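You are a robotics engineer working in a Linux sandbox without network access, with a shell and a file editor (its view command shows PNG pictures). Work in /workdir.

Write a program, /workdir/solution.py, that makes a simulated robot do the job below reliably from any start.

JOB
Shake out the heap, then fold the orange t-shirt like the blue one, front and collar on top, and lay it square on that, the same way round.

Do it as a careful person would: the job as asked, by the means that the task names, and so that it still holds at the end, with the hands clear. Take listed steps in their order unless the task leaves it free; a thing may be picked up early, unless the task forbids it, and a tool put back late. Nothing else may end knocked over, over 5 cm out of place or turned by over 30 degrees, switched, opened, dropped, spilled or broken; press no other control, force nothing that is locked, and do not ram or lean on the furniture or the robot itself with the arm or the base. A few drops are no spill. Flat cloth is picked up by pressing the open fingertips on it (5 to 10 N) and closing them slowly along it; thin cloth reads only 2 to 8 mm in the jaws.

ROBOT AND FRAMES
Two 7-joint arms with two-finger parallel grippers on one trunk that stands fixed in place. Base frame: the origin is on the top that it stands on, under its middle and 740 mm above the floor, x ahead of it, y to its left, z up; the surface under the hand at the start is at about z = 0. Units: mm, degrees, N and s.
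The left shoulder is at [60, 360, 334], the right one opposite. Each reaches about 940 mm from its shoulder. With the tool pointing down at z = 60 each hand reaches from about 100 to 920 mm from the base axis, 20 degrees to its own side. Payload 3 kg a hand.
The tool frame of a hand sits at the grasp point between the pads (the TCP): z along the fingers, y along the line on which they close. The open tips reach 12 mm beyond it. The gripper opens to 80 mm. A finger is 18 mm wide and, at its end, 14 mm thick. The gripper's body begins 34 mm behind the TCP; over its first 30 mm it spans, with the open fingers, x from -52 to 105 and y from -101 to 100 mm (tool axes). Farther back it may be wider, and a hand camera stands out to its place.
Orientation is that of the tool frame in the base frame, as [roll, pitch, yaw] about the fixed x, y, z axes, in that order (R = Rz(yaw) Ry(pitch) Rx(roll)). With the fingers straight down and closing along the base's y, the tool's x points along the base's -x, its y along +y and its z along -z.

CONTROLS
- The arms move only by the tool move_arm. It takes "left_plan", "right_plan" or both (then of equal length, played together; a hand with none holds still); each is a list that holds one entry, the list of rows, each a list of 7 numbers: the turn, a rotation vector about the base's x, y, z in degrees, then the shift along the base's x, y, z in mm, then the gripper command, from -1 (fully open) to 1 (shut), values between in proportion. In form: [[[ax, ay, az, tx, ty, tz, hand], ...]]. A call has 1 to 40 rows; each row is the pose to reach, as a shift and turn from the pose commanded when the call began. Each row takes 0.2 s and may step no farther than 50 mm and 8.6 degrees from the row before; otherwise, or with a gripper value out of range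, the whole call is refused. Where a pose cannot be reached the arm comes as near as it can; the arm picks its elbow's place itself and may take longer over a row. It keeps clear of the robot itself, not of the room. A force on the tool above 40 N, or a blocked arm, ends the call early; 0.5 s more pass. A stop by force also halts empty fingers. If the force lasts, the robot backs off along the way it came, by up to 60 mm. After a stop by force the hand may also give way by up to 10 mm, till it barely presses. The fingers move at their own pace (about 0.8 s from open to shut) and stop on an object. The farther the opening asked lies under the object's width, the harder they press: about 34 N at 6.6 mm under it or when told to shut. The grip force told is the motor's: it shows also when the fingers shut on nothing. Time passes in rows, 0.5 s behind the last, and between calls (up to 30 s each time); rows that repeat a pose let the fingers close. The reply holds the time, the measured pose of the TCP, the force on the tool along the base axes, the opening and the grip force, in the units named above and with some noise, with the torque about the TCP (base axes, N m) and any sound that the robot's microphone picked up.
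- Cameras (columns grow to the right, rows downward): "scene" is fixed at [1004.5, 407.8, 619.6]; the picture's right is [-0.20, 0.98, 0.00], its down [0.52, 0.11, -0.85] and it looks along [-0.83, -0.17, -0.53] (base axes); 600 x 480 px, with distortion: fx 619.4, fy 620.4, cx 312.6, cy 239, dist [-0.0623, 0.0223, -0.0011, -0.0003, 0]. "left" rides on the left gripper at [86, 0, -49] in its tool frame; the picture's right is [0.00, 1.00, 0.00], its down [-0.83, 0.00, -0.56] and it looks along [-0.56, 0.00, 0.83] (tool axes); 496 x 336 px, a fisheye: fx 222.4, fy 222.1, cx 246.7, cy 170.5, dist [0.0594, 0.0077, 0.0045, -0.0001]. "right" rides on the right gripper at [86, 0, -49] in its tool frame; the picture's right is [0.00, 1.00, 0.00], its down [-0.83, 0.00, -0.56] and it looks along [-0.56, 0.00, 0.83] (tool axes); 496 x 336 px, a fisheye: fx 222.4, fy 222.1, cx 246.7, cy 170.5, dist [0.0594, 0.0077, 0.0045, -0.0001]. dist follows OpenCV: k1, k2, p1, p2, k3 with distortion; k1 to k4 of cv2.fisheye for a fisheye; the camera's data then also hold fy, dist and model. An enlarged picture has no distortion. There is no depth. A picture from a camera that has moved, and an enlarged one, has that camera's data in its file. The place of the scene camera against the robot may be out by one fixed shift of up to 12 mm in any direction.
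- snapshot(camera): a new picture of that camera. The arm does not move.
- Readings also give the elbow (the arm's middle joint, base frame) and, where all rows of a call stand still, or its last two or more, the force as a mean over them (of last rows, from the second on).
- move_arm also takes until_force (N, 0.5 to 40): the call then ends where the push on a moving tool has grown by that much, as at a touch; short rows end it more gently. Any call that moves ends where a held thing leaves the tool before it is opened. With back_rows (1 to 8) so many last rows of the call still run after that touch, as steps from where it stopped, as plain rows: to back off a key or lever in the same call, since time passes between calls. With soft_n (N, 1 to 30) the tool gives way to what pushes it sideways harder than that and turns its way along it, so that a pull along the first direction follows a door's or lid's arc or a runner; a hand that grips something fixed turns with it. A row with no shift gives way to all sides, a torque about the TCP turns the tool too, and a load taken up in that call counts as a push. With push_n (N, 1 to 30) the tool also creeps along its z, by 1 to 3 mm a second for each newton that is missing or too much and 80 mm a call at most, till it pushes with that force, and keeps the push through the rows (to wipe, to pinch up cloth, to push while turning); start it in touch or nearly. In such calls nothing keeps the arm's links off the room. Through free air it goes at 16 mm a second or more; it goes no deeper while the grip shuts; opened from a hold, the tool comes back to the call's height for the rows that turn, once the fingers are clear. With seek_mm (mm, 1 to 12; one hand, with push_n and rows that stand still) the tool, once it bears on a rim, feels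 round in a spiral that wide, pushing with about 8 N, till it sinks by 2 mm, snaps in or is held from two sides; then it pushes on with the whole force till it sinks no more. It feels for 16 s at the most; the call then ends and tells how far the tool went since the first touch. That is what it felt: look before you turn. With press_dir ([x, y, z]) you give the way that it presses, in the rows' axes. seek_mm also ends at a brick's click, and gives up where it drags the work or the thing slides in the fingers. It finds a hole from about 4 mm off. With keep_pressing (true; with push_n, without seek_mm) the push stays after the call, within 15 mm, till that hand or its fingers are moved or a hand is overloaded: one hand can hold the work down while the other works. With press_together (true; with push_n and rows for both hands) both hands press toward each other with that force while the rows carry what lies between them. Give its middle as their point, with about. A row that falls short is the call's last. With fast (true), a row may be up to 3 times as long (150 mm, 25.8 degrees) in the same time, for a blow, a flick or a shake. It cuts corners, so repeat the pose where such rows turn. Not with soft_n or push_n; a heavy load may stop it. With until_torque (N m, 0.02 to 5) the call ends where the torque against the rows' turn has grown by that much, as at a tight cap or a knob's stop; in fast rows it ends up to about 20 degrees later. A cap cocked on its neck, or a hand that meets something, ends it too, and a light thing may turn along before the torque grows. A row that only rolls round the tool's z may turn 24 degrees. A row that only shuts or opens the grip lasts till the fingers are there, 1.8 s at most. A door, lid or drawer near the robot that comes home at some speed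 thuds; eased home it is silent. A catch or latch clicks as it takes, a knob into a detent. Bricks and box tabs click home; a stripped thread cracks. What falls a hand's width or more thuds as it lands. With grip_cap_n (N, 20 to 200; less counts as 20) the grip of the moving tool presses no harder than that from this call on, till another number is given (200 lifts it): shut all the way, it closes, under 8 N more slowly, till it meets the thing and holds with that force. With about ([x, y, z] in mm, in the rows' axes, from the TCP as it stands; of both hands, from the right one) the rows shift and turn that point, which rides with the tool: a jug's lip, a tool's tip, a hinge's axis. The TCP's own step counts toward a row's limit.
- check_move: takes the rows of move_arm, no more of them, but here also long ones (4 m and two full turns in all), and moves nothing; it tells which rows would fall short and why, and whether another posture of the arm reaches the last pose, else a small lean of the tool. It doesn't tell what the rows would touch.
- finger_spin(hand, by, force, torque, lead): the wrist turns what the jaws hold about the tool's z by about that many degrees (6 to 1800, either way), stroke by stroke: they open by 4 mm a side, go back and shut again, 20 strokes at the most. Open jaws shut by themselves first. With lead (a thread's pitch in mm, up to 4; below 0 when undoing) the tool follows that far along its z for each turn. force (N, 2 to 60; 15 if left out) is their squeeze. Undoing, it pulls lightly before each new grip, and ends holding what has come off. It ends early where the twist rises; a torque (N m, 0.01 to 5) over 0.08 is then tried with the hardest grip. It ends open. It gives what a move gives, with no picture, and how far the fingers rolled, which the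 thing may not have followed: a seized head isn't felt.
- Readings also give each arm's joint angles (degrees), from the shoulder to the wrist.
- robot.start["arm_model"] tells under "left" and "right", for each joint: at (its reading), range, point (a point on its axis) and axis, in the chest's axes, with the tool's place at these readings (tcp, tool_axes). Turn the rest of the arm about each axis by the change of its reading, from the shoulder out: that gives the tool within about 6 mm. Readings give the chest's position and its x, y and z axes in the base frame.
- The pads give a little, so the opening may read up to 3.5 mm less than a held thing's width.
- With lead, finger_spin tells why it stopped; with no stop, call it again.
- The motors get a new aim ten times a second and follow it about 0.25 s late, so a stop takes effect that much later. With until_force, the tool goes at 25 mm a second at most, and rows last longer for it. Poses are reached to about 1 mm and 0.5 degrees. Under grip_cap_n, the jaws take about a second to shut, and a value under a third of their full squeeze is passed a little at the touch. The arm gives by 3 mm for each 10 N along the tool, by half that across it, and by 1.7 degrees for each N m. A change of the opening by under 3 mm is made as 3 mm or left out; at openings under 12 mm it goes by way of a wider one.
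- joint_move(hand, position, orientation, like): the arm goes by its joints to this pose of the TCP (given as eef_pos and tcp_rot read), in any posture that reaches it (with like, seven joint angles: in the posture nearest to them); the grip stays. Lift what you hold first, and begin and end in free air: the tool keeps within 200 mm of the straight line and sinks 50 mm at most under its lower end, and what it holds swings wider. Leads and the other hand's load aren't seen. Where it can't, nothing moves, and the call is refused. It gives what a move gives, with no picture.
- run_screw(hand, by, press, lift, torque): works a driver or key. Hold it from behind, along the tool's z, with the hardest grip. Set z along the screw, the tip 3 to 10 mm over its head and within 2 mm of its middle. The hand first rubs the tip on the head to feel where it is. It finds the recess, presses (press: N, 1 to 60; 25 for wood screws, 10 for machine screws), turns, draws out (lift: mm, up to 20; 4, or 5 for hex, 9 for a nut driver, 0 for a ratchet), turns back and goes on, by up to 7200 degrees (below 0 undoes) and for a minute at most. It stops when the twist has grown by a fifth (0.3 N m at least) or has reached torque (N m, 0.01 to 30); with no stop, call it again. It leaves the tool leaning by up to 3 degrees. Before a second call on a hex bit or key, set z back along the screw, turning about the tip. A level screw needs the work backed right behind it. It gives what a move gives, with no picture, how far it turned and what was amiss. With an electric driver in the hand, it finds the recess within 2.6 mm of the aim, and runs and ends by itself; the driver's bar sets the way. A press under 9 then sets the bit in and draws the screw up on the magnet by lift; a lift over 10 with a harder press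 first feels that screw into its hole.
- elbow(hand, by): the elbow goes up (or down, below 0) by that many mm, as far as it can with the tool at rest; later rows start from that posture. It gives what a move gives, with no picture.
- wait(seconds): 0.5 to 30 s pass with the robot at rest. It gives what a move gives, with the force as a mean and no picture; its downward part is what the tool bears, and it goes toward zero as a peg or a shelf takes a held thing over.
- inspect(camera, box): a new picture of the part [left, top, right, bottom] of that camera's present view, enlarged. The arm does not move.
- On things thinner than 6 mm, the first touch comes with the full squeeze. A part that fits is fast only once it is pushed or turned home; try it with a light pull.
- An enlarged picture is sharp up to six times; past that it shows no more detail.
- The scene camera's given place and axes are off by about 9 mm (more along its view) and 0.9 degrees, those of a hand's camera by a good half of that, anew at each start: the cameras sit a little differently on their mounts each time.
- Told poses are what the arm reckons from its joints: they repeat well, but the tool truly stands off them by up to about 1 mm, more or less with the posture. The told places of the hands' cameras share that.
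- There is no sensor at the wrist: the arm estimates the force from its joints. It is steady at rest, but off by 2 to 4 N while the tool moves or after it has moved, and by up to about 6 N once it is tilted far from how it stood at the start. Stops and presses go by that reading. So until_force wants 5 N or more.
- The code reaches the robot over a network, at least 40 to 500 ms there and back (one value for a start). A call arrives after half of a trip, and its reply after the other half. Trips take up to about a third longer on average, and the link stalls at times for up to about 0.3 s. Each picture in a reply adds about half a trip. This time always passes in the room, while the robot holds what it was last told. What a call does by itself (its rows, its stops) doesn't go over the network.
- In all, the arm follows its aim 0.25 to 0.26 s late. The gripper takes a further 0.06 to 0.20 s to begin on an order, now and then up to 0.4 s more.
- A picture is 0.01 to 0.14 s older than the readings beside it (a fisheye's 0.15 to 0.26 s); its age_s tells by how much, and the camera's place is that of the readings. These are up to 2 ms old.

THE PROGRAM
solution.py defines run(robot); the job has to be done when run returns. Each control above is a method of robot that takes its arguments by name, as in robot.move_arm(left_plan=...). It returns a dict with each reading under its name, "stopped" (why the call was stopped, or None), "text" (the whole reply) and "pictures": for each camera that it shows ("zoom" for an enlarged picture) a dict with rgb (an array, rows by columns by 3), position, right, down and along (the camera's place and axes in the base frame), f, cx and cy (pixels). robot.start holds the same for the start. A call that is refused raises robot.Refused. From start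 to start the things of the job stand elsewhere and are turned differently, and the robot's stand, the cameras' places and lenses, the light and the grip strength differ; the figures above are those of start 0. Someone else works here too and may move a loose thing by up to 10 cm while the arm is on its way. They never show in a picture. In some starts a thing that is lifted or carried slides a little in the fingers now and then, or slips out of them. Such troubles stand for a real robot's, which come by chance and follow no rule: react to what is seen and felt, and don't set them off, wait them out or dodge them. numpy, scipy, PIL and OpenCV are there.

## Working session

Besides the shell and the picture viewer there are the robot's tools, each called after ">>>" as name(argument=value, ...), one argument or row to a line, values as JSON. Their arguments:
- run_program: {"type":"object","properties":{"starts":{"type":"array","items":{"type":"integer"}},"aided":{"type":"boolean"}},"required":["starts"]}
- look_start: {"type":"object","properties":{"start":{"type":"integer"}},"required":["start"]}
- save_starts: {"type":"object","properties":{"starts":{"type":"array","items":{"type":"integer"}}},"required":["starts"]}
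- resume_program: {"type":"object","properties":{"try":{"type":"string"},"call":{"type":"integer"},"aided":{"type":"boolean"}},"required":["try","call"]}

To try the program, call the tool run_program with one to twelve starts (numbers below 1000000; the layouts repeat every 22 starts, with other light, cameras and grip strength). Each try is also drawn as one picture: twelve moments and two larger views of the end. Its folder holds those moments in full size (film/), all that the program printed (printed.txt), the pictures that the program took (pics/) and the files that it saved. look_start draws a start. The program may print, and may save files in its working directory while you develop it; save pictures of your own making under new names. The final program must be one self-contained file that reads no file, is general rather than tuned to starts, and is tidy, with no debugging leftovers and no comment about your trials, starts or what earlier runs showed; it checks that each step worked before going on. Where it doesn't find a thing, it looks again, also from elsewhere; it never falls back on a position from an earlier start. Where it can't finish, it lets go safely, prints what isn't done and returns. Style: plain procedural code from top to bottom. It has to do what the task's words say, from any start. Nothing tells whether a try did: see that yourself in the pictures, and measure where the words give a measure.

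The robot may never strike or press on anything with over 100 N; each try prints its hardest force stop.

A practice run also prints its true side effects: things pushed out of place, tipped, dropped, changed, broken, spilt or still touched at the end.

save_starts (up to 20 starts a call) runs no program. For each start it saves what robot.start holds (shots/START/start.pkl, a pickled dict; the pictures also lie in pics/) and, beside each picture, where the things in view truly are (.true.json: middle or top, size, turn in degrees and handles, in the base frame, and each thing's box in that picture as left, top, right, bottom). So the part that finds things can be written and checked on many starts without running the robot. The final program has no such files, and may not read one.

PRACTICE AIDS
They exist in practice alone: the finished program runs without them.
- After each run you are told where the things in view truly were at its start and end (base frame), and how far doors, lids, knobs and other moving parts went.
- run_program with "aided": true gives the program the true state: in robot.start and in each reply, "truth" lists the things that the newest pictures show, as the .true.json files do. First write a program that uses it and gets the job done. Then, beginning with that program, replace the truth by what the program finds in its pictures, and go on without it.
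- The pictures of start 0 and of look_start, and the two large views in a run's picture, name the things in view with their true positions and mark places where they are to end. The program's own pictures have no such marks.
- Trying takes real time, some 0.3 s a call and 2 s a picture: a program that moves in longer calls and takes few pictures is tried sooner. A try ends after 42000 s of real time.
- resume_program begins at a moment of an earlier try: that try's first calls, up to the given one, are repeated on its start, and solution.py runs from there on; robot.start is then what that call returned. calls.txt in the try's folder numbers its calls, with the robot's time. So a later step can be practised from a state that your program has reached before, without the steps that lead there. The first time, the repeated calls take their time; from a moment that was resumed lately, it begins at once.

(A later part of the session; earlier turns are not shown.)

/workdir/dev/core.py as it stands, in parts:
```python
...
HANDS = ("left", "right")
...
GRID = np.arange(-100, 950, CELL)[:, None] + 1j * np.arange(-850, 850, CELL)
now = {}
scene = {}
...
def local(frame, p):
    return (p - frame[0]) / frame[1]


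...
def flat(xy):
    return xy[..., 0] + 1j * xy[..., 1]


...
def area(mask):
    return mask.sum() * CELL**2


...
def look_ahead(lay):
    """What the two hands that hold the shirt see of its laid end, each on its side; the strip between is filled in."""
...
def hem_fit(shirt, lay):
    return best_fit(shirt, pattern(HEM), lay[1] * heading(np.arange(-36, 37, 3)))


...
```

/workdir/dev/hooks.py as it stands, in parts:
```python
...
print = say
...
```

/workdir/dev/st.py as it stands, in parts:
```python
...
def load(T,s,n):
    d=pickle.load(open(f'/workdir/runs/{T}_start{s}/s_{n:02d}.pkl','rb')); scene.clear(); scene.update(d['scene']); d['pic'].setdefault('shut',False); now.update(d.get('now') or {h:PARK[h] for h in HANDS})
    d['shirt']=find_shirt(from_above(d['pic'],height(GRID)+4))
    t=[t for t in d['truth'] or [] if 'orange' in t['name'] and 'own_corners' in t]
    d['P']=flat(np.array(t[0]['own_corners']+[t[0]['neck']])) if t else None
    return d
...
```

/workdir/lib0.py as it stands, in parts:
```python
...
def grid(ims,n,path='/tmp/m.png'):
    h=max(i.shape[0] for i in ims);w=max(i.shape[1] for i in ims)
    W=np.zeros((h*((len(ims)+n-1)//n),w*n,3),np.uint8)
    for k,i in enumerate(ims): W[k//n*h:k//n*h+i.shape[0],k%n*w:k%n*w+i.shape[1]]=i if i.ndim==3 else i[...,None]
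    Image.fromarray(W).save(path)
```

```bash
cd /workdir; cat build.sh dev/st.py dev/t7.py; ls runs | tail -30
```

```text
#!/bin/bash
cd /workdir; cat dev/parts/[1-6]_*.py > dev/core.py
sed 's/^    return np.min(np.broadcast_arrays(\*margins), 0)/    now["m"] = [now.get("m", [0])[-1], (list(poses), np.array(np.broadcast_arrays(*margins)))]; return np.min(np.broadcast_arrays(*margins), 0)/' dev/core.py | cat - dev/hooks.py "$@" > solution.py; python3 -m py_compile solution.py && wc -l dev/core.py
# helpers to replay perception on saved looks
import pickle,sys,glob,re,numpy as np,cv2
src=open('/workdir/dev/core.py').read().replace("    return np.min(np.broadcast_arrays(*margins), 0)","    now['m']=(list(poses),np.array(np.broadcast_arrays(*margins))); return np.min(np.broadcast_arrays(*margins), 0)")
exec(src)
def why(j=None):
    hs,m=now['m']; m=m.reshape(len(m),-1) if j is None else m[:,j].reshape(len(m),-1); i,k=np.unravel_index(m.argmin(),m.shape)
    return (["arms"]+[h+x for h in hs for x in ("near","far","twist","wristpole","base","trunk","pile")])[i]+f"@{k} {m.min():.0f}"
def load(T,s,n):
    d=pickle.load(open(f'/workdir/runs/{T}_start{s}/s_{n:02d}.pkl','rb')); scene.clear(); scene.update(d['scene']); d['pic'].setdefault('shut',False); now.update(d.get('now') or {h:PARK[h] for h in HANDS})
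    d['shirt']=find_shirt(from_above(d['pic'],height(GRID)+4))
    t=[t for t in d['truth'] or [] if 'orange' in t['name'] and 'own_corners' in t]
    d['P']=flat(np.array(t[0]['own_corners']+[t[0]['neck']])) if t else None
    return d
def looks(Ts,steps):
    for T in Ts:
        for f in sorted(glob.glob(f'/workdir/runs/{T}_start*/log.txt')):
            s=f.split('start')[-1].split('/')[0]
            for m in re.finditer(r'^L(\d+) .*step=(\w+)(.*)',open(f).read(),re.M):
                if m[2] in steps: yield T,s,int(m[1]),m[2],m[3]
# hem-lay choice per layout, with pile slides
exec(open('/workdir/dev/st.py').read())
import time
SC=pickle.load(open('/workdir/dev/scenes_all.pkl','rb'))
now.update({h:PARK[h].copy() for h in HANDS})
lift=check_hold=let_go=follow_pile=view_of=lambda *a,**k: None
now['dice']=np.random.default_rng(0); now['reply']={'stopped':None}
def go(ways,*a,**k):
    if len(ways)==1:
        for h,w in ways.items(): now[h]=np.array(w,ndmin=2)[-1]
PU=[]; travel=lambda g: PU.extend(g.items())
PI=[]; pinch=lambda g,o,i=0,*a: PI.append(''.join(f"{h[0]}{g[h][3]:.0f}/{abs(lean_of(g[h])):.0f}" for h in g)+f":{pinch_room(g,o,i):.0f}")
K=[]; bl=best_lay
def best_lay(h,f,l,c,d,*a):
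    r=bl(h,f,l,c,d,*a); K.append((c[r[0]],d[r[0]])); return r
IM=[]
for L in sorted(SC):
    scene.clear(); scene.update(SC[L],lay=(None,None),hitches=0); P0=scene['pile']; PU.clear(); PI.clear()
    for n in range(8):
        t=time.time(); (fr,l,_),need=plan_hem_lay(); t=time.time()-t
        try:
            if not push_pile(need): break
        except RuntimeError as e: print(L,e); scene['pile']=need
    out=' '.join(h[0]+f'{g[3]:.0f}/{abs(lean_of(g)):.0f}/{abs(lean_of(leaned(h,g))-lean_of(g)):.0f}' for h,g in PU); P1=scene['pile']
    on=K[-1][1]>HEM_DROP
    top=(place(fr,10),fr[1]); e=-372+12*on
    hem=[pinch_room(holding(HANDS,place(top,i+e),0,pair_angle(1j*fr[1]),138),28,fr[1]).round() for i in (30,45,60)]
    waist=[f"{pinch_room({h:g+pose(0,0,0,-6*fr[1]) for h,g in holding(HANDS,place(top,s),0,pair_angle(1j*fr[1]),138,ROLLS).items()},46,fr[1]).max():.0f}" for s in (-142,)]
    poly=place(top,mirrored(TOP+SLEEVE+[e+143j,e])); q=(poly-GRID[0,0])/CELL
    sh={'mask':cv2.fillPoly(np.zeros(GRID.shape,'u1'),[np.c_[q.imag,q.real].round().astype('i4')],1)>0}
    t2=time.time(); [fold_side(sh,top,s) for s in (1,-1)]; t2=time.time()-t2
    flip=room(lay_way(P1,190,138,ROLLS[...,None])).min(-1).max().round(); PU.clear(); scene['lay']='folded',None
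    try:
        for n in range(8): push_pile(P0)
    except RuntimeError as e_: print(L,'back',e_)
    print(L,np.round(P0[0]),round(np.angle(P0[1],deg=True)),out,'->',np.round(P1[0]),round(np.angle(P1[1],deg=True)),' '.join(h[0]+f'{g[3]:.0f}/{abs(lean_of(g)):.0f}/{abs(lean_of(leaned(h,g))-lean_of(g)):.0f}' for h,g in PU),'neck',np.round(fr[0]),round(np.angle(fr[1],deg=True)),l,'cost',round(K[-1][0]),'ON'*int(on),'hem',*hem,'waist',*waist,'flip',flip,*PI,f'{t:.1f}s {t2:.1f}s')
    im=np.full((300,330,3),255,'u1'); px=lambda p: np.stack([165-np.imag(p)/3.6-20,290-np.real(p)/3.6-40],-1).round().astype('i4')
    g=(250-np.arange(300)[:,None])*3.6+1j*(145-np.arange(330))*3.6; im[outside(scene['table'],g)<0]=(225,200,160)
    cv2.fillPoly(im,[px(place(P1,mirrored(FOLDED)))],(80,120,220)); cv2.polylines(im,[px(place(P0,mirrored(FOLDED)))],True,(0,0,220),1)
    for c,r in ((0j,55),(60+360j,95),(60-360j,95)): cv2.circle(im,tuple(map(int,px(c))),int(r/3.6),(90,90,90),-1)
    cv2.polylines(im,[px(poly)],True,(220,70,0),1); cv2.polylines(im,[px(place(top,mirrored([0,76j,-175+76j,-175])))],True,(0,0,0),1)
    IM.append(cv2.putText(im,f'L{L} {l} c{K[-1][0]:.0f}',(3,14),0,.5,(0,0,0),1))
sys.path.insert(0,'/workdir'); from lib0 import grid; grid(IM,6)
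062_start1219
062_start1220
062_start1222
062_start1223
063_start1218
064_start1218
065_start1218
066_start1218
067_start1232
067_start1233
067_start1234
067_start1235
067_start1236
067_start1239
067_start1241
067_start1242
067_start1244
067_start1245
067_start1248
067_start1250
068_start1255
068_start1257
068_start1259
068_start1261
068_start1262
068_start1263
068_start1264
068_start1266
068_start1268
068_start1271
```

```bash
cd /workdir && for d in runs/068_*; do echo "== $d"; grep -E "laid|crosswise|folded |broken|pushed t|Not done|^end|Trace|NOROOM|time limit|HOOK|flat hem" $d/log.txt | cut -c1-62 | tr '\n' ';' | sed 's/   */ /g' | cut -c1-1500; echo; done
```

```text
== runs/068_start1255
 laid line (277,49)@112 270 span 0 off pile 472 t=56 c=26 r[; laid tips (335,0)@0 150 span 355 off pile 465 t=80 c=36 l[1; laid tips (335,0)@0 150 span 351 off pile 465 t=104 c=48 l[; flat hem; pushed t=137 c=66 goal (492,-277)@147 thought (261,-448)@14; flat hem;step broken off: no room to push the pile; flat hem;step broken off: no room to push the pile; flat hem;step broken off: no room to push the pile; laid line (277,49)@112 270 span 0 off pile 353 t=175 c=85 r; laid tips (335,0)@0 150 span 355 off pile 319 t=198 c=95 l[; laid tips (335,0)@0 150 span 355 off pile 319 t=224 c=107 l; laid tips (335,0)@0 150 span 355 off pile 319 t=248 c=119 l; laid tips (335,0)@0 150 span 320 off pile 319 t=272 c=131 l; laid line (315,-128)@-82 270 span 0 off pile 205 t=293 c=14; laid tips (335,0)@0 150 span 355 off pile 320 t=317 c=150 l; laid tips (335,0)@0 150 span 351 off pile 320 t=340 c=162 l; laid tips (335,0)@0 150 span 304 off pile 320 t=363 c=174 l; laid tips (335,0)@0 150 span 344 off pile 320 t=387 c=186 l; laid line (315,-128)@-82 270 span 0 off pile 205 t=409 c=19; laid tips (335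,0)@0 150 span 355 off pile 318 t=432 c=205 l; laid tips (335,0)@0 150 span 326 off pile 318 t=457 c=217 l; laid tips (335,0)@0 150 span 327 off pile 318 t=481 c=229 l; laid tips (335,0)@0 150 span 355 off pile 318 t=504 c=241 l;time limit;end t=511 c=246 real=3393;

== runs/068_start1257
 pushed t=51 c=26 goal (495,15)@-120 thought (465,-20)@-117 ; pushed t=74 c=37 goal (495,15)@-118 thought (495,21)@-118 l; laid line (285,-68)@-98 270 span 0 off pile 124 t=111 c=49 ; laid tips (335,0)@0 150 span 355 off pile 48 t=135 c=59 l[1; laid tips (335,0)@0 150 span 355 off pile 48 t=160 c=71 l[1; flat hem; laid hem (480,15)@0 370 span 256 off pile -74 t=208 c=91 l[;L12 t=380 c=159 real=2019 step=folded mid (493,20) area 27 pri; folded NO size (204,176) fill 0.76 jut [17, 11, 13, 8] at (; pushed t=393 c=164 goal (390,16)@-120 thought (405,44)@-120; folded OK size (206,170) fill 0.85 jut [7, 3, 5, 15] at (-2; pushed t=412 c=173 goal (390,16)@-120 thought (390,16)@-117; folded OK size (204,171) fill 0.85 jut [7, 3, 5, 17] at (-1;The orange t-shirt lies folded on the blue one.;end t=419 c=178 real=2086;

== runs/068_start1259
 laid line (277,-49)@-112 270 span 0 off pile 135 t=55 c=26 ; laid tips (365,0)@0 150 span 355 off pile 46 t=78 c=36 l[21; laid line (277,-49)@-112 270 span 0 off pile 134 t=113 c=53; laid line (277,-49)@-112 270 span 0 off pile 135 t=143 c=66; laid line (277,-49)@-112 270 span 0 off pile 137 t=177 c=79; laid line (277,49)@112 270 span 0 off pile 132 t=209 c=92 r; laid tips (365,0)@0 150 span 355 off pile 45 t=232 c=102 l[; laid tips (365,0)@0 150 span 297 off pile 45 t=258 c=114 l[; flat hem; laid hem (510,0)@0 400 span 256 off pile -73 t=301 c=134 l[; sleeve, crosswise False; laid line (277,-49)@-112 270 span 0 off pile 136 t=335 c=14; laid line (277,-49)@-112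 270 span 0 off pile 137 t=366 c=16; laid line (277,-49)@-112 270 span 0 off pile 137 t=397 c=17; laid tips (365,0)@0 150 span 355 off pile 47 t=420 c=183 l[; laid tips (365,0)@0 150 span 312 off pile 47 t=456 c=198 l[; laid tips (365,0)@0 150 span 355 off pile 47 t=479 c=210 l[; laid tips (365,0)@0 150 span 321 off pile 47 t=503 c=222 l[;time limit;end t=509 c=227 real=3366;

== runs/068_start1261
 pushed t=50 c=28 goal (525,0)@-138 thought (495,37)@-130 l[; laid line (270,-41)@-105 270 span 0 off pile 133 t=77 c=38 ; laid tips (335,0)@0 150 span 355 off pile 58 t=100 c=48 l[1; flat hem; laid hem (492,48)@7 370 span 256 off pile -73 t=142 c=68 l[;L10 t=310 c=141 real=1977 step=folded mid (505,40) area 31 pri; folded NO size (196,187) fill 0.85 jut [8, 16, 5, 3] at (11;time limit;end t=310 c=142 real=1978;

== runs/068_start1262
 laid line (270,-41)@-105 270 span 0 off pile 243 t=59 c=26 ; laid line (270,-41)@-105 270 span 0 off pile 243 t=93 c=39 ; laid tips (395,0)@0 150 span 355 off pile 132 t=123 c=49 l[; flat hem; laid hem (522,177)@30 355 span 256 off pile -59 t=170 c=69 ; sleeve, crosswise True; laid line (270,-41)@-105 270 span 0 off pile 241 t=206 c=82; laid tips (395,0)@0 150 span 355 off pile 130 t=230 c=92 l[; flat hem; laid hem (522,177)@30 355 span 256 off pile -59 t=277 c=112; sleeve, crosswise False; laid line (270,-41)@-105 270 span 0 off pile 241 t=314 c=12; laid tips (395,0)@0 150 span 355 off pile 130 t=339 c=135 l; laid tips (395,0)@0 150 span 355 off pile 130 t=364 c=147 l; laid tips (395,0)@0 150 span 355 off pile 130 t=394 c=159 l; flat hem; laid hem (522,177)@30 355 span 256 off pile -59 t=442 c=179;time limit;end t=568 c=232 real=3393;

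== runs/068_start1263
 pushed t=47 c=26 goal (511,104)@-152 thought (517,98)@-138 ; laid line (270,-41)@-105 270 span 0 off pile 183 t=79 c=36 ; laid tips (365,0)@0 150 span 355 off pile 79 t=103 c=46 l[2; laid tips (365,0)@0 150 span 355 off pile 79 t=127 c=58 l[2; flat hem; laid hem (497,100)@15 385 span 256 off pile -69 t=170 c=78 ;L11 t=325 c=144 real=1911 step=folded mid (524,102) area 29 pr; folded OK size (190,179) fill 0.85 jut [9, 10, 2, 10] at (-; pushed t=336 c=149 goal (420,44)@-152 thought (423,41)@-152; folded OK size (189,180) fill 0.85 jut [4, 7, 4, 15] at (-1;The orange t-shirt lies folded on the blue one.;end t=338 c=153 real=1950;

== runs/068_start1264
 pushed t=51 c=26 goal (548,177)@-118 thought (551,187)@-119; laid line (270,-41)@-105 270 span 0 off pile 247 t=86 c=36 ; laid tips (410,0)@0 150 span 355 off pile 140 t=112 c=46 l[; flat hem; laid hem (561,-185)@-30 400 span 256 off pile 267 t=164 c=6;L10 t=327 c=135 real=1820 step=folded mid (562,198) area 33 pr; folded NO size (207,192) fill 0.82 jut [18, 11, 4, 6] at (-;time limit;end t=327 c=136 real=1821;

== runs/068_start1266
 pushed t=50 c=26 goal (512,142)@-128 thought (500,156)@-127; laid line (285,-48)@-98 270 span 0 off pile 198 t=80 c=36 l; laid line (285,-48)@-98 270 span 0 off pile 198 t=114 c=49 ; laid tips (350,0)@0 150 span 355 off pile 121 t=137 c=59 l[; flat hem; laid hem (497,142)@23 370 span 256 off pile -73 t=183 c=79 ; sleeve, crosswise True; laid line (300,90)@90 270 span 0 off pile 103 t=224 c=93 r[; laid tips (350,0)@0 150 span 355 off pile 117 t=249 c=103 l; laid tips (350,0)@0 150 span 355 off pile 117 t=279 c=115 l; laid tips (350,0)@0 150 span 317 off pile 117 t=303 c=127 l; laid tips (350,0)@0 150 span 319 off pile 117 t=328 c=139 l; laid line (300,90)@90 270 span 0 off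 pile 105 t=350 c=148 r; laid tips (350,0)@0 150 span 355 off pile 117 t=375 c=158 l; laid tips (350,0)@0 150 span 297 off pile 117 t=401 c=170 l; laid tips (350,0)@0 150 span 345 off pile 117 t=426 c=182 l; laid tips (350,0)@0 150 span 320 off pile 117 t=451 c=194 l;time limit;end t=458 c=199 real=3187;

== runs/068_start1268
 pushed t=49 c=26 goal (552,37)@-135 thought (558,34)@-121 l; laid line (277,-49)@-112 270 span 0 off pile 188 t=78 c=36 ; laid tips (395,0)@0 150 span 355 off pile 57 t=104 c=46 l[2; laid tips (395,0)@0 150 span 355 off pile 57 t=131 c=58 l[2; flat hem; laid hem (537,52)@7 400 span 256 off pile -57 t=177 c=78 l[; laid line (277,49)@112 270 span 0 off pile 168 t=331 c=137 ; laid tips (410,0)@0 150 span 355 off pile 60 t=357 c=147 l[; laid tips (410,0)@0 150 span 355 off pile 60 t=382 c=159 l[; flat hem; laid hem (552,63)@7 370 span 256 off pile -59 t=428 c=179 l;step broken off: stopped in row 2 (left hand): the arm was blo;time limit;end t=579 c=237 real=2943;

== runs/068_start1271
 laid line (277,49)@112 270 span 0 off pile 490 t=51 c=26 r[; laid tips (470,0)@0 150 span 355 off pile 407 t=74 c=36 l[3; laid tips (470,0)@0 150 span 355 off pile 407 t=97 c=48 l[3; flat hem; pushed t=128 c=66 goal (559,-207)@136 thought (480,-384)@13; flat hem; pushed t=149 c=76 goal (559,-207)@136 thought (584,-230)@13; flat hem; laid hem (552,132)@30 355 span 256 off pile 258 t=180 c=89 ;L12 t=319 c=157 real=1797 step=folded mid (603,-235) area 30 p; folded NO size (203,171) fill 0.87 jut [21, 3, 4, 5] at (-1;time limit;end t=319 c=158 real=1798;
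```

```bash
cd /workdir && cat > dev/t20.py <<'EOF'
import re,glob,ast,sys,numpy as np
for f in sorted(sum([glob.glob(f'/workdir/runs/{T}_start*/log.txt') for T in sys.argv[1:]],[])):
    out=[]
    for l in open(f):
        if 'laid line' in l: out.append('|')
        if 'laid hem' in l: out.append('HEM')
        if 'crosswise' in l: out.append('X' if 'True' in l else 'N')
        if 'step=folded' in l and out[-1]!='FOLD': out.append('FOLD')
        if 'laid tips' in l: span=float(re.search(r'span (\d+)',l)[1])
        if 'step=held' in l and '[[[' in l:
            P=np.array(ast.literal_eval(l[l.index('[[['):])[0]); n=['H','h','S','s','n']
            s=''
            for side in (1,-1):
                d=np.linalg.norm(P[:5]-[-150,side*min(span,256)/2,155],axis=1); k=d.argmin()
                s+=n[k]+('' if d[k]<60 else '?')
            out.append(s)
    print(f.split('/')[-2],' '.join(out))
EOF
python3 dev/t20.py 060 062 067 068
```

```text
060_start1188 | SH Ss HEM FOLD
060_start1190 | hs Ss HEM FOLD
060_start1191 | SH Ss HEM FOLD
060_start1192 | Ss HEM FOLD
060_start1193 | SH Ss HEM FOLD
060_start1195 | SH Ss HEM FOLD
060_start1196 | | | sS HEM X | SH Ss HEM FOLD
060_start1197 | SH nH SH Ss | Ss | Ss HEM FOLD
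060_start1199 | SH Ss HEM FOLD
060_start1200 | SH Ss HEM FOLD
060_start1202 | SH Ss HEM FOLD
060_start1205 | hs Ss HEM FOLD
062_start1210 | | sS HEM X | SH Ss HEM FOLD
062_start1211 | hs Ss | hs Ss | SH Ss | SH Ss
062_start1212 | hs Ss | SH Ss | Ss | Ss HEM FOLD
062_start1213 | sS HEM X | hs Ss HEM FOLD
062_start1214 | SH Ss HEM FOLD
062_start1215 | SH Ss HEM FOLD
062_start1217 | SH Ss HEM FOLD
062_start1218 | SH Ss HEM FOLD
062_start1219 | SH Ss HEM FOLD
062_start1220 | Ss HEM FOLD
062_start1222 | SH Ss HEM | SH Ss
062_start1223 | SH Ss HEM FOLD
067_start1232 | SH Ss HEM FOLD
067_start1233 | hs Ss | | HS sS
067_start1234 | hs Ss | Ss HEM FOLD
067_start1235 
067_start1236 | SH Ss HEM FOLD
067_start1239 
067_start1241 
067_start1242 
067_start1244 
067_start1245 | SH Ss HEM FOLD
067_start1248 | sh sS HEM X | SH Ss HEM FOLD
067_start1250 | sh n?h | | s?h n?h sh sS | sS? | sS? sn? sh? sS
068_start1255 | hs Ss | HS Hn hn Hn | HS Hn Hn? h?n? | h?s h?n h?S sS
068_start1257 | SH Ss HEM FOLD
068_start1259 | nh | | | | h?s Hs HEM N | | | Hn? hn? Hn? HS?
068_start1261 | Ss HEM FOLD
068_start1262 | | sS HEM X | SH HEM N | h?s h?s Ss HEM
068_start1263 | SH Ss HEM FOLD
068_start1264 | Ss HEM FOLD
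068_start1266 | | sS HEM X | hs hn hS? hn? | hn? H?n? h?n? h?s
068_start1268 | SH Ss HEM | SH Ss HEM
068_start1271 | hs Ss HEM FOLD
```

```bash
cd /workdir && cat lib0.py | head -30; cat > /tmp/v.py <<'EOF'
import re,cv2,sys
sys.path.insert(0,'/workdir'); from lib0 import grid
IM=[]
for T,s in (('068',1255),('068',1266),('068',1257),('068',1271)):
    for m in re.finditer(r'^L(\d+) .*step=held',open(f'/workdir/runs/{T}_start{s}/log.txt').read(),re.M):
        im=cv2.imread(f'/workdir/runs/{T}_start{s}/v_{int(m[1]):02d}.png')[70:290,30:370]
        IM.append(cv2.putText(cv2.resize(im,(255,165)),f'{s}:{m[1]}',(3,14),0,.5,(255,255,255),1))
grid(IM,5)
EOF
python3 /tmp/v.py
```

```text
import numpy as np, cv2, pickle, json
def project(p,P):
    P=np.asarray(P,float); d=P-np.asarray(p['position'])
    x=d@np.asarray(p['right']);y=d@np.asarray(p['down']);z=d@np.asarray(p['along'])
    m=p.get('model'); k=p.get('dist')
    if m=='fisheye':
        r=np.hypot(x,y)+1e-9; t=np.arctan2(r,z); td=t*(1+k[0]*t**2+k[1]*t**4+k[2]*t**6+k[3]*t**8)
        u=x/r*td; v=y/r*td; ok=t<1.25
    else:
        zz=np.maximum(z,1e-3);u=x/zz;v=y/zz; r2=u*u+v*v; ok=(z>1)&(r2<1.5)
        if k is not None:
            s=1+k[0]*r2+k[1]*r2**2+k[4]*r2**3
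            u,v=u*s+2*k[2]*u*v+k[3]*(r2+2*u*u), v*s+k[2]*(r2+2*v*v)+2*k[3]*u*v
    return p['cx']+p['f']*u, p['cy']+p.get('fy',p['f'])*v, ok
def topview(p,x0,x1,y0,y1,res=2,z=0):
    # rows: x from x1 down to x0; columns: y from y1 to y0
    X,Y=np.meshgrid(np.arange(x1,x0,-res),np.arange(y1,y0,-res),indexing='ij')
    u,v,ok=project(p,np.stack([X,Y,np.full_like(X,z)],-1))
    u=np.where(ok,u,-10);v=np.where(ok,v,-10)
    return cv2.remap(np.ascontiguousarray(p['rgb']),u.astype('f4'),v.astype('f4'),cv2.INTER_LINEAR)
from PIL import Image
def load(path):
    p=json.load(open(path.replace('.png','.json'))); p['rgb']=np.array(Image.open(path).convert('RGB')); return p
def grid(ims,n,path='/tmp/m.png'):
    h=max(i.shape[0] for i in ims);w=max(i.shape[1] for i in ims)
    W=np.zeros((h*((len(ims)+n-1)//n),w*n,3),np.uint8)
    for k,i in enumerate(ims): W[k//n*h:k//n*h+i.shape[0],k%n*w:k%n*w+i.shape[1]]=i if i.ndim==3 else i[...,None]
    Image.fromarray(W).save(path)
```

View /tmp/m.png

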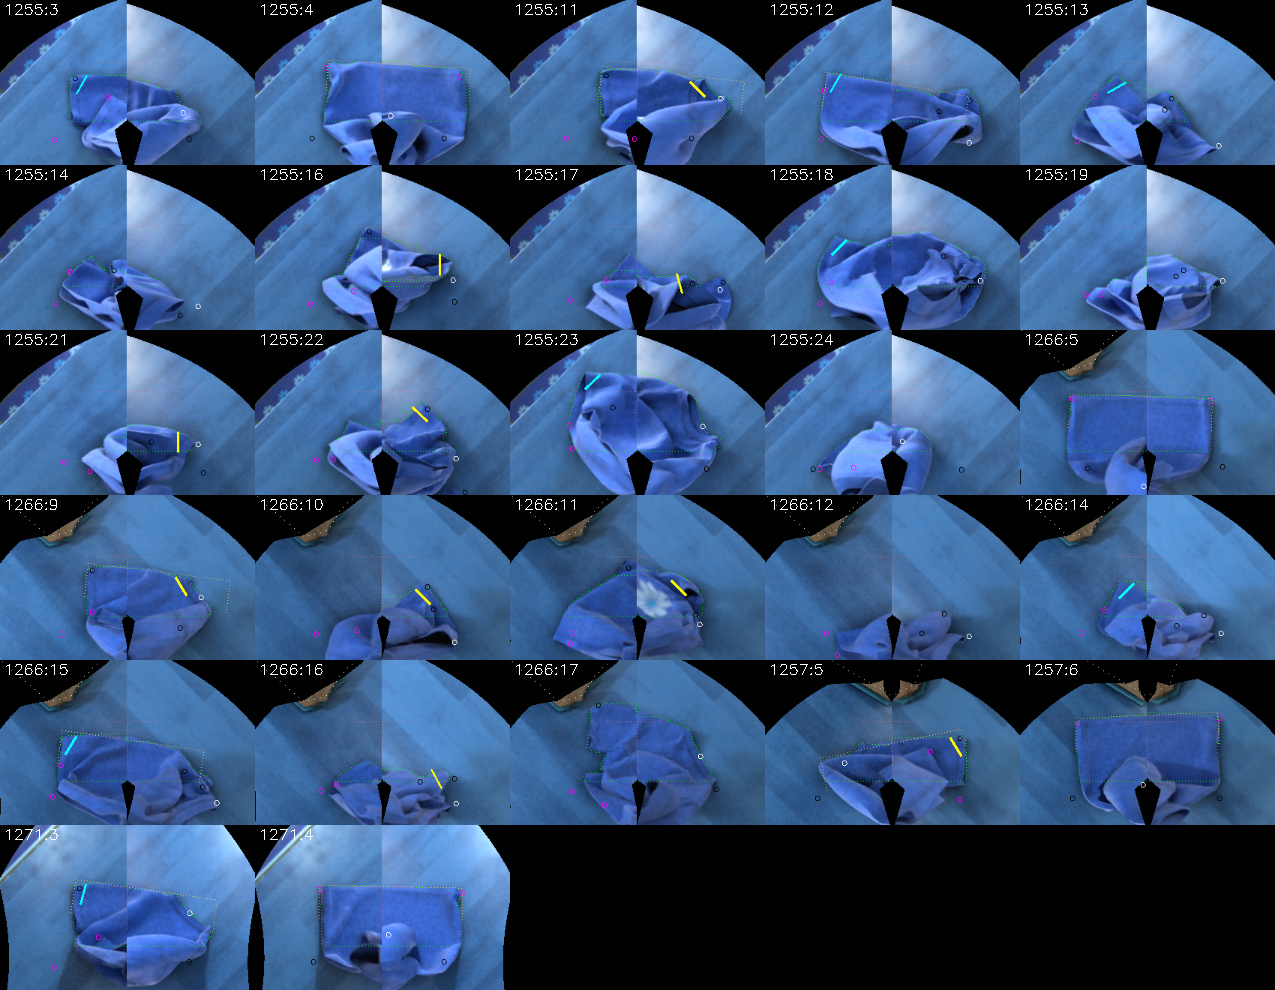

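```bash
cd /workdir && cat > dev/t21.py <<'EOF'
exec(open('/workdir/dev/st.py').read())
D=[]
for f in sorted(sum([glob.glob(f'/workdir/runs/{T}_start*/m_*.pkl') for T in ('040','052','059','060','062','067','068')],[])):
    d=pickle.load(open(f,'rb'))
    if 'frame' not in d or not d['truth']: continue
    t=[t for t in d['truth'] if 'orange' in t['name'] and 'own_corners' in t]
    if not t: continue
    scene.clear(); scene.update(d['scene']); now.update(d['now'])
    snap=lambda hs: d['pics']
    try: sh=look_ahead(d['frame'])
    except Exception as e: print(f,e); continue
    if sh is None: continue
    P=np.array(t[0]['own_corners']+[t[0]['neck']]); lay=d['frame']
    held=''.join('HhSsn'[k]+('' if dd[k]<65 else '?') for h in HANDS for dd in [np.linalg.norm(P-now[h][:3],axis=1)] for k in [dd.argmin()])
    pts=local(lay,sh['edge'][0]); cells=local(lay,GRID[sh['mask']])
    D.append(dict(f=f[14:],held=held,pts=pts,nor=sh['edge'][1]/lay[1],P=local(lay,flat(P)),Z=P[:,2],cells=cells,hem=hem_fit(sh,lay)[0],area=area(sh['mask'])))
pickle.dump(D,open('/tmp/held.pkl','wb')); print(len(D))
EOF
python3 dev/t21.py; cat > /tmp/e.py <<'EOF'
import pickle,numpy as np,collections
D=pickle.load(open('/tmp/held.pkl','rb'))
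print(collections.Counter(d['held'] for d in D))
over=lambda x: np.maximum(x,0)
for d in D: d['fill']=np.array([(abs(d['cells']-p)<60).sum()*6.25/(np.pi*3600) for p in d['pts']])
diag=[d for d in D if d['held'].replace('?','') in('HS','SH','hs','sh')]
for w in (0.2,0.3,0.4,0.55):
  for c in (0,100,200,300,500):
    bad=[];mg=[]
    for d in diag:
        p=d['pts']; m=p.real+w*abs(p.imag)-9*over(-105-p.real)-c*d['fill']
        hd=d['held'].replace('?',''); free=d['P'][3 if 'S' in hd else 2]; side=1 if hd[0] in 'Hh' else -1
        good=(abs(p-free)<70)&(p.imag*side>0)
        g=m[good].max()-m[(abs(p-free)>100)].max() if good.any() else -99
        mg.append(g)
        if g<0: bad.append(d['f'][:3]+d['f'][9:13]+':'+d['f'][-6:-4])
    print(w,c,len(diag),len(bad),np.percentile(mg,[10,25,50]).round(),*bad)
EOF
python3 /tmp/e.py
```

```text
283
Counter({'Ss': 98, 'SH': 58, 'hs': 30, 'sS': 21, 'sh': 12, 'nh': 6, 'HS': 6, 'hn': 6, 'h?s': 6, 'Hn': 5, 'Hn?': 5, 'SH?': 3, 'n?h': 3, 'nH': 3, 'nH?': 2, 'hS': 2, 'Hs': 2, 'h?n?': 2, 'hn?': 2, 'Sh': 1, 'Sn?': 1, 'sH': 1, 's?h': 1, 'sS?': 1, 'sn?': 1, 'sh?': 1, 'h?n': 1, 'h?S': 1, 'HS?': 1, 'hS?': 1})
0.2 0 118 8 [ 4. 11. 20.] 0401133:10 0521149:11 0601197:05 0671250:03 0671250:10 0681259:09 0681259:19 0681262:12
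0.2 100 118 5 [11. 18. 28.] 0401133:10 0671250:03 0681259:09 0681259:19 0681262:12
0.2 200 118 4 [17. 24. 35.] 0401133:10 0671250:03 0681259:09 0681259:19
0.2 300 118 3 [14. 28. 38.] 0681255:16 0681259:09 0681259:19
0.2 500 118 9 [ 3. 18. 38.] 0401123:08 0401125:10 0591174:15 0601197:05 0671250:10 0681255:16 0681255:21 0681259:09 0681259:19
0.3 0 118 8 [ 5. 12. 23.] 0401133:10 0601197:03 0601197:05 0671250:03 0681255:11 0681259:09 0681259:19 0681262:12
0.3 100 118 4 [11. 19. 30.] 0401133:10 0671250:03 0681259:09 0681259:19
0.3 200 118 5 [16. 25. 36.] 0401133:10 0671250:03 0681255:16 0681259:09 0681259:19
0.3 300 118 4 [14. 26. 39.] 0591174:15 0681255:16 0681259:09 0681259:19
0.3 500 118 12 [-0. 13. 37.] 0401123:08 0401125:10 0401125:14 0591167:03 0591174:15 0601197:05 0621222:04 0671250:10 0681255:16 0681255:21 0681259:09 0681259:19
0.4 0 118 7 [ 6. 12. 25.] 0401133:10 0601197:03 0671250:03 0681255:11 0681259:09 0681259:19 0681266:09
0.4 100 118 5 [12. 19. 33.] 0401133:10 0671250:03 0681255:16 0681259:09 0681259:19
0.4 200 118 4 [13. 24. 37.] 0401133:10 0681255:16 0681259:09 0681259:19
0.4 300 118 3 [12. 24. 39.] 0591174:15 0681255:16 0681259:19
0.4 500 118 18 [-5.  9. 32.] 0401125:10 0401125:14 0401133:06 0591167:03 0591174:15 0591175:03 0601197:05 0621213:09 0621222:04 0671232:03 0671250:10 0681255:11 0681255:16 0681255:21 0681259:09 0681259:19 0681262:08 0681266:09
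0.55 0 118 9 [ 5. 13. 27.] 0401133:10 0601197:03 0671250:03 0671250:08 0681255:11 0681255:16 0681259:09 0681259:19 0681266:09
0.55 100 118 6 [10. 19. 34.] 0401133:10 0681255:11 0681255:16 0681259:09 0681259:19 0681266:09
0.55 200 118 7 [ 9. 20. 34.] 0401125:14 0401133:10 0591174:15 0621222:04 0681255:11 0681255:16 0681259:19
0.55 300 118 7 [ 4. 16. 34.] 0401125:14 0591174:15 0621222:04 0681255:11 0681255:16 0681259:19 0681262:08
0.55 500 118 26 [-14.   2.  27.] 0401125:10 0401125:14 0401133:06 0401133:08 0521148:03 0591167:03 0591170:03 0591174:15 0591175:03 0591178:03 0601188:03 0601197:03 0601197:05 0601200:03 0621213:09 0621222:04 0621223:03 0671232:03 0671250:10 0681255:03 0681255:11 0681255:16 0681255:21 0681259:19 0681262:08 0681266:09
```

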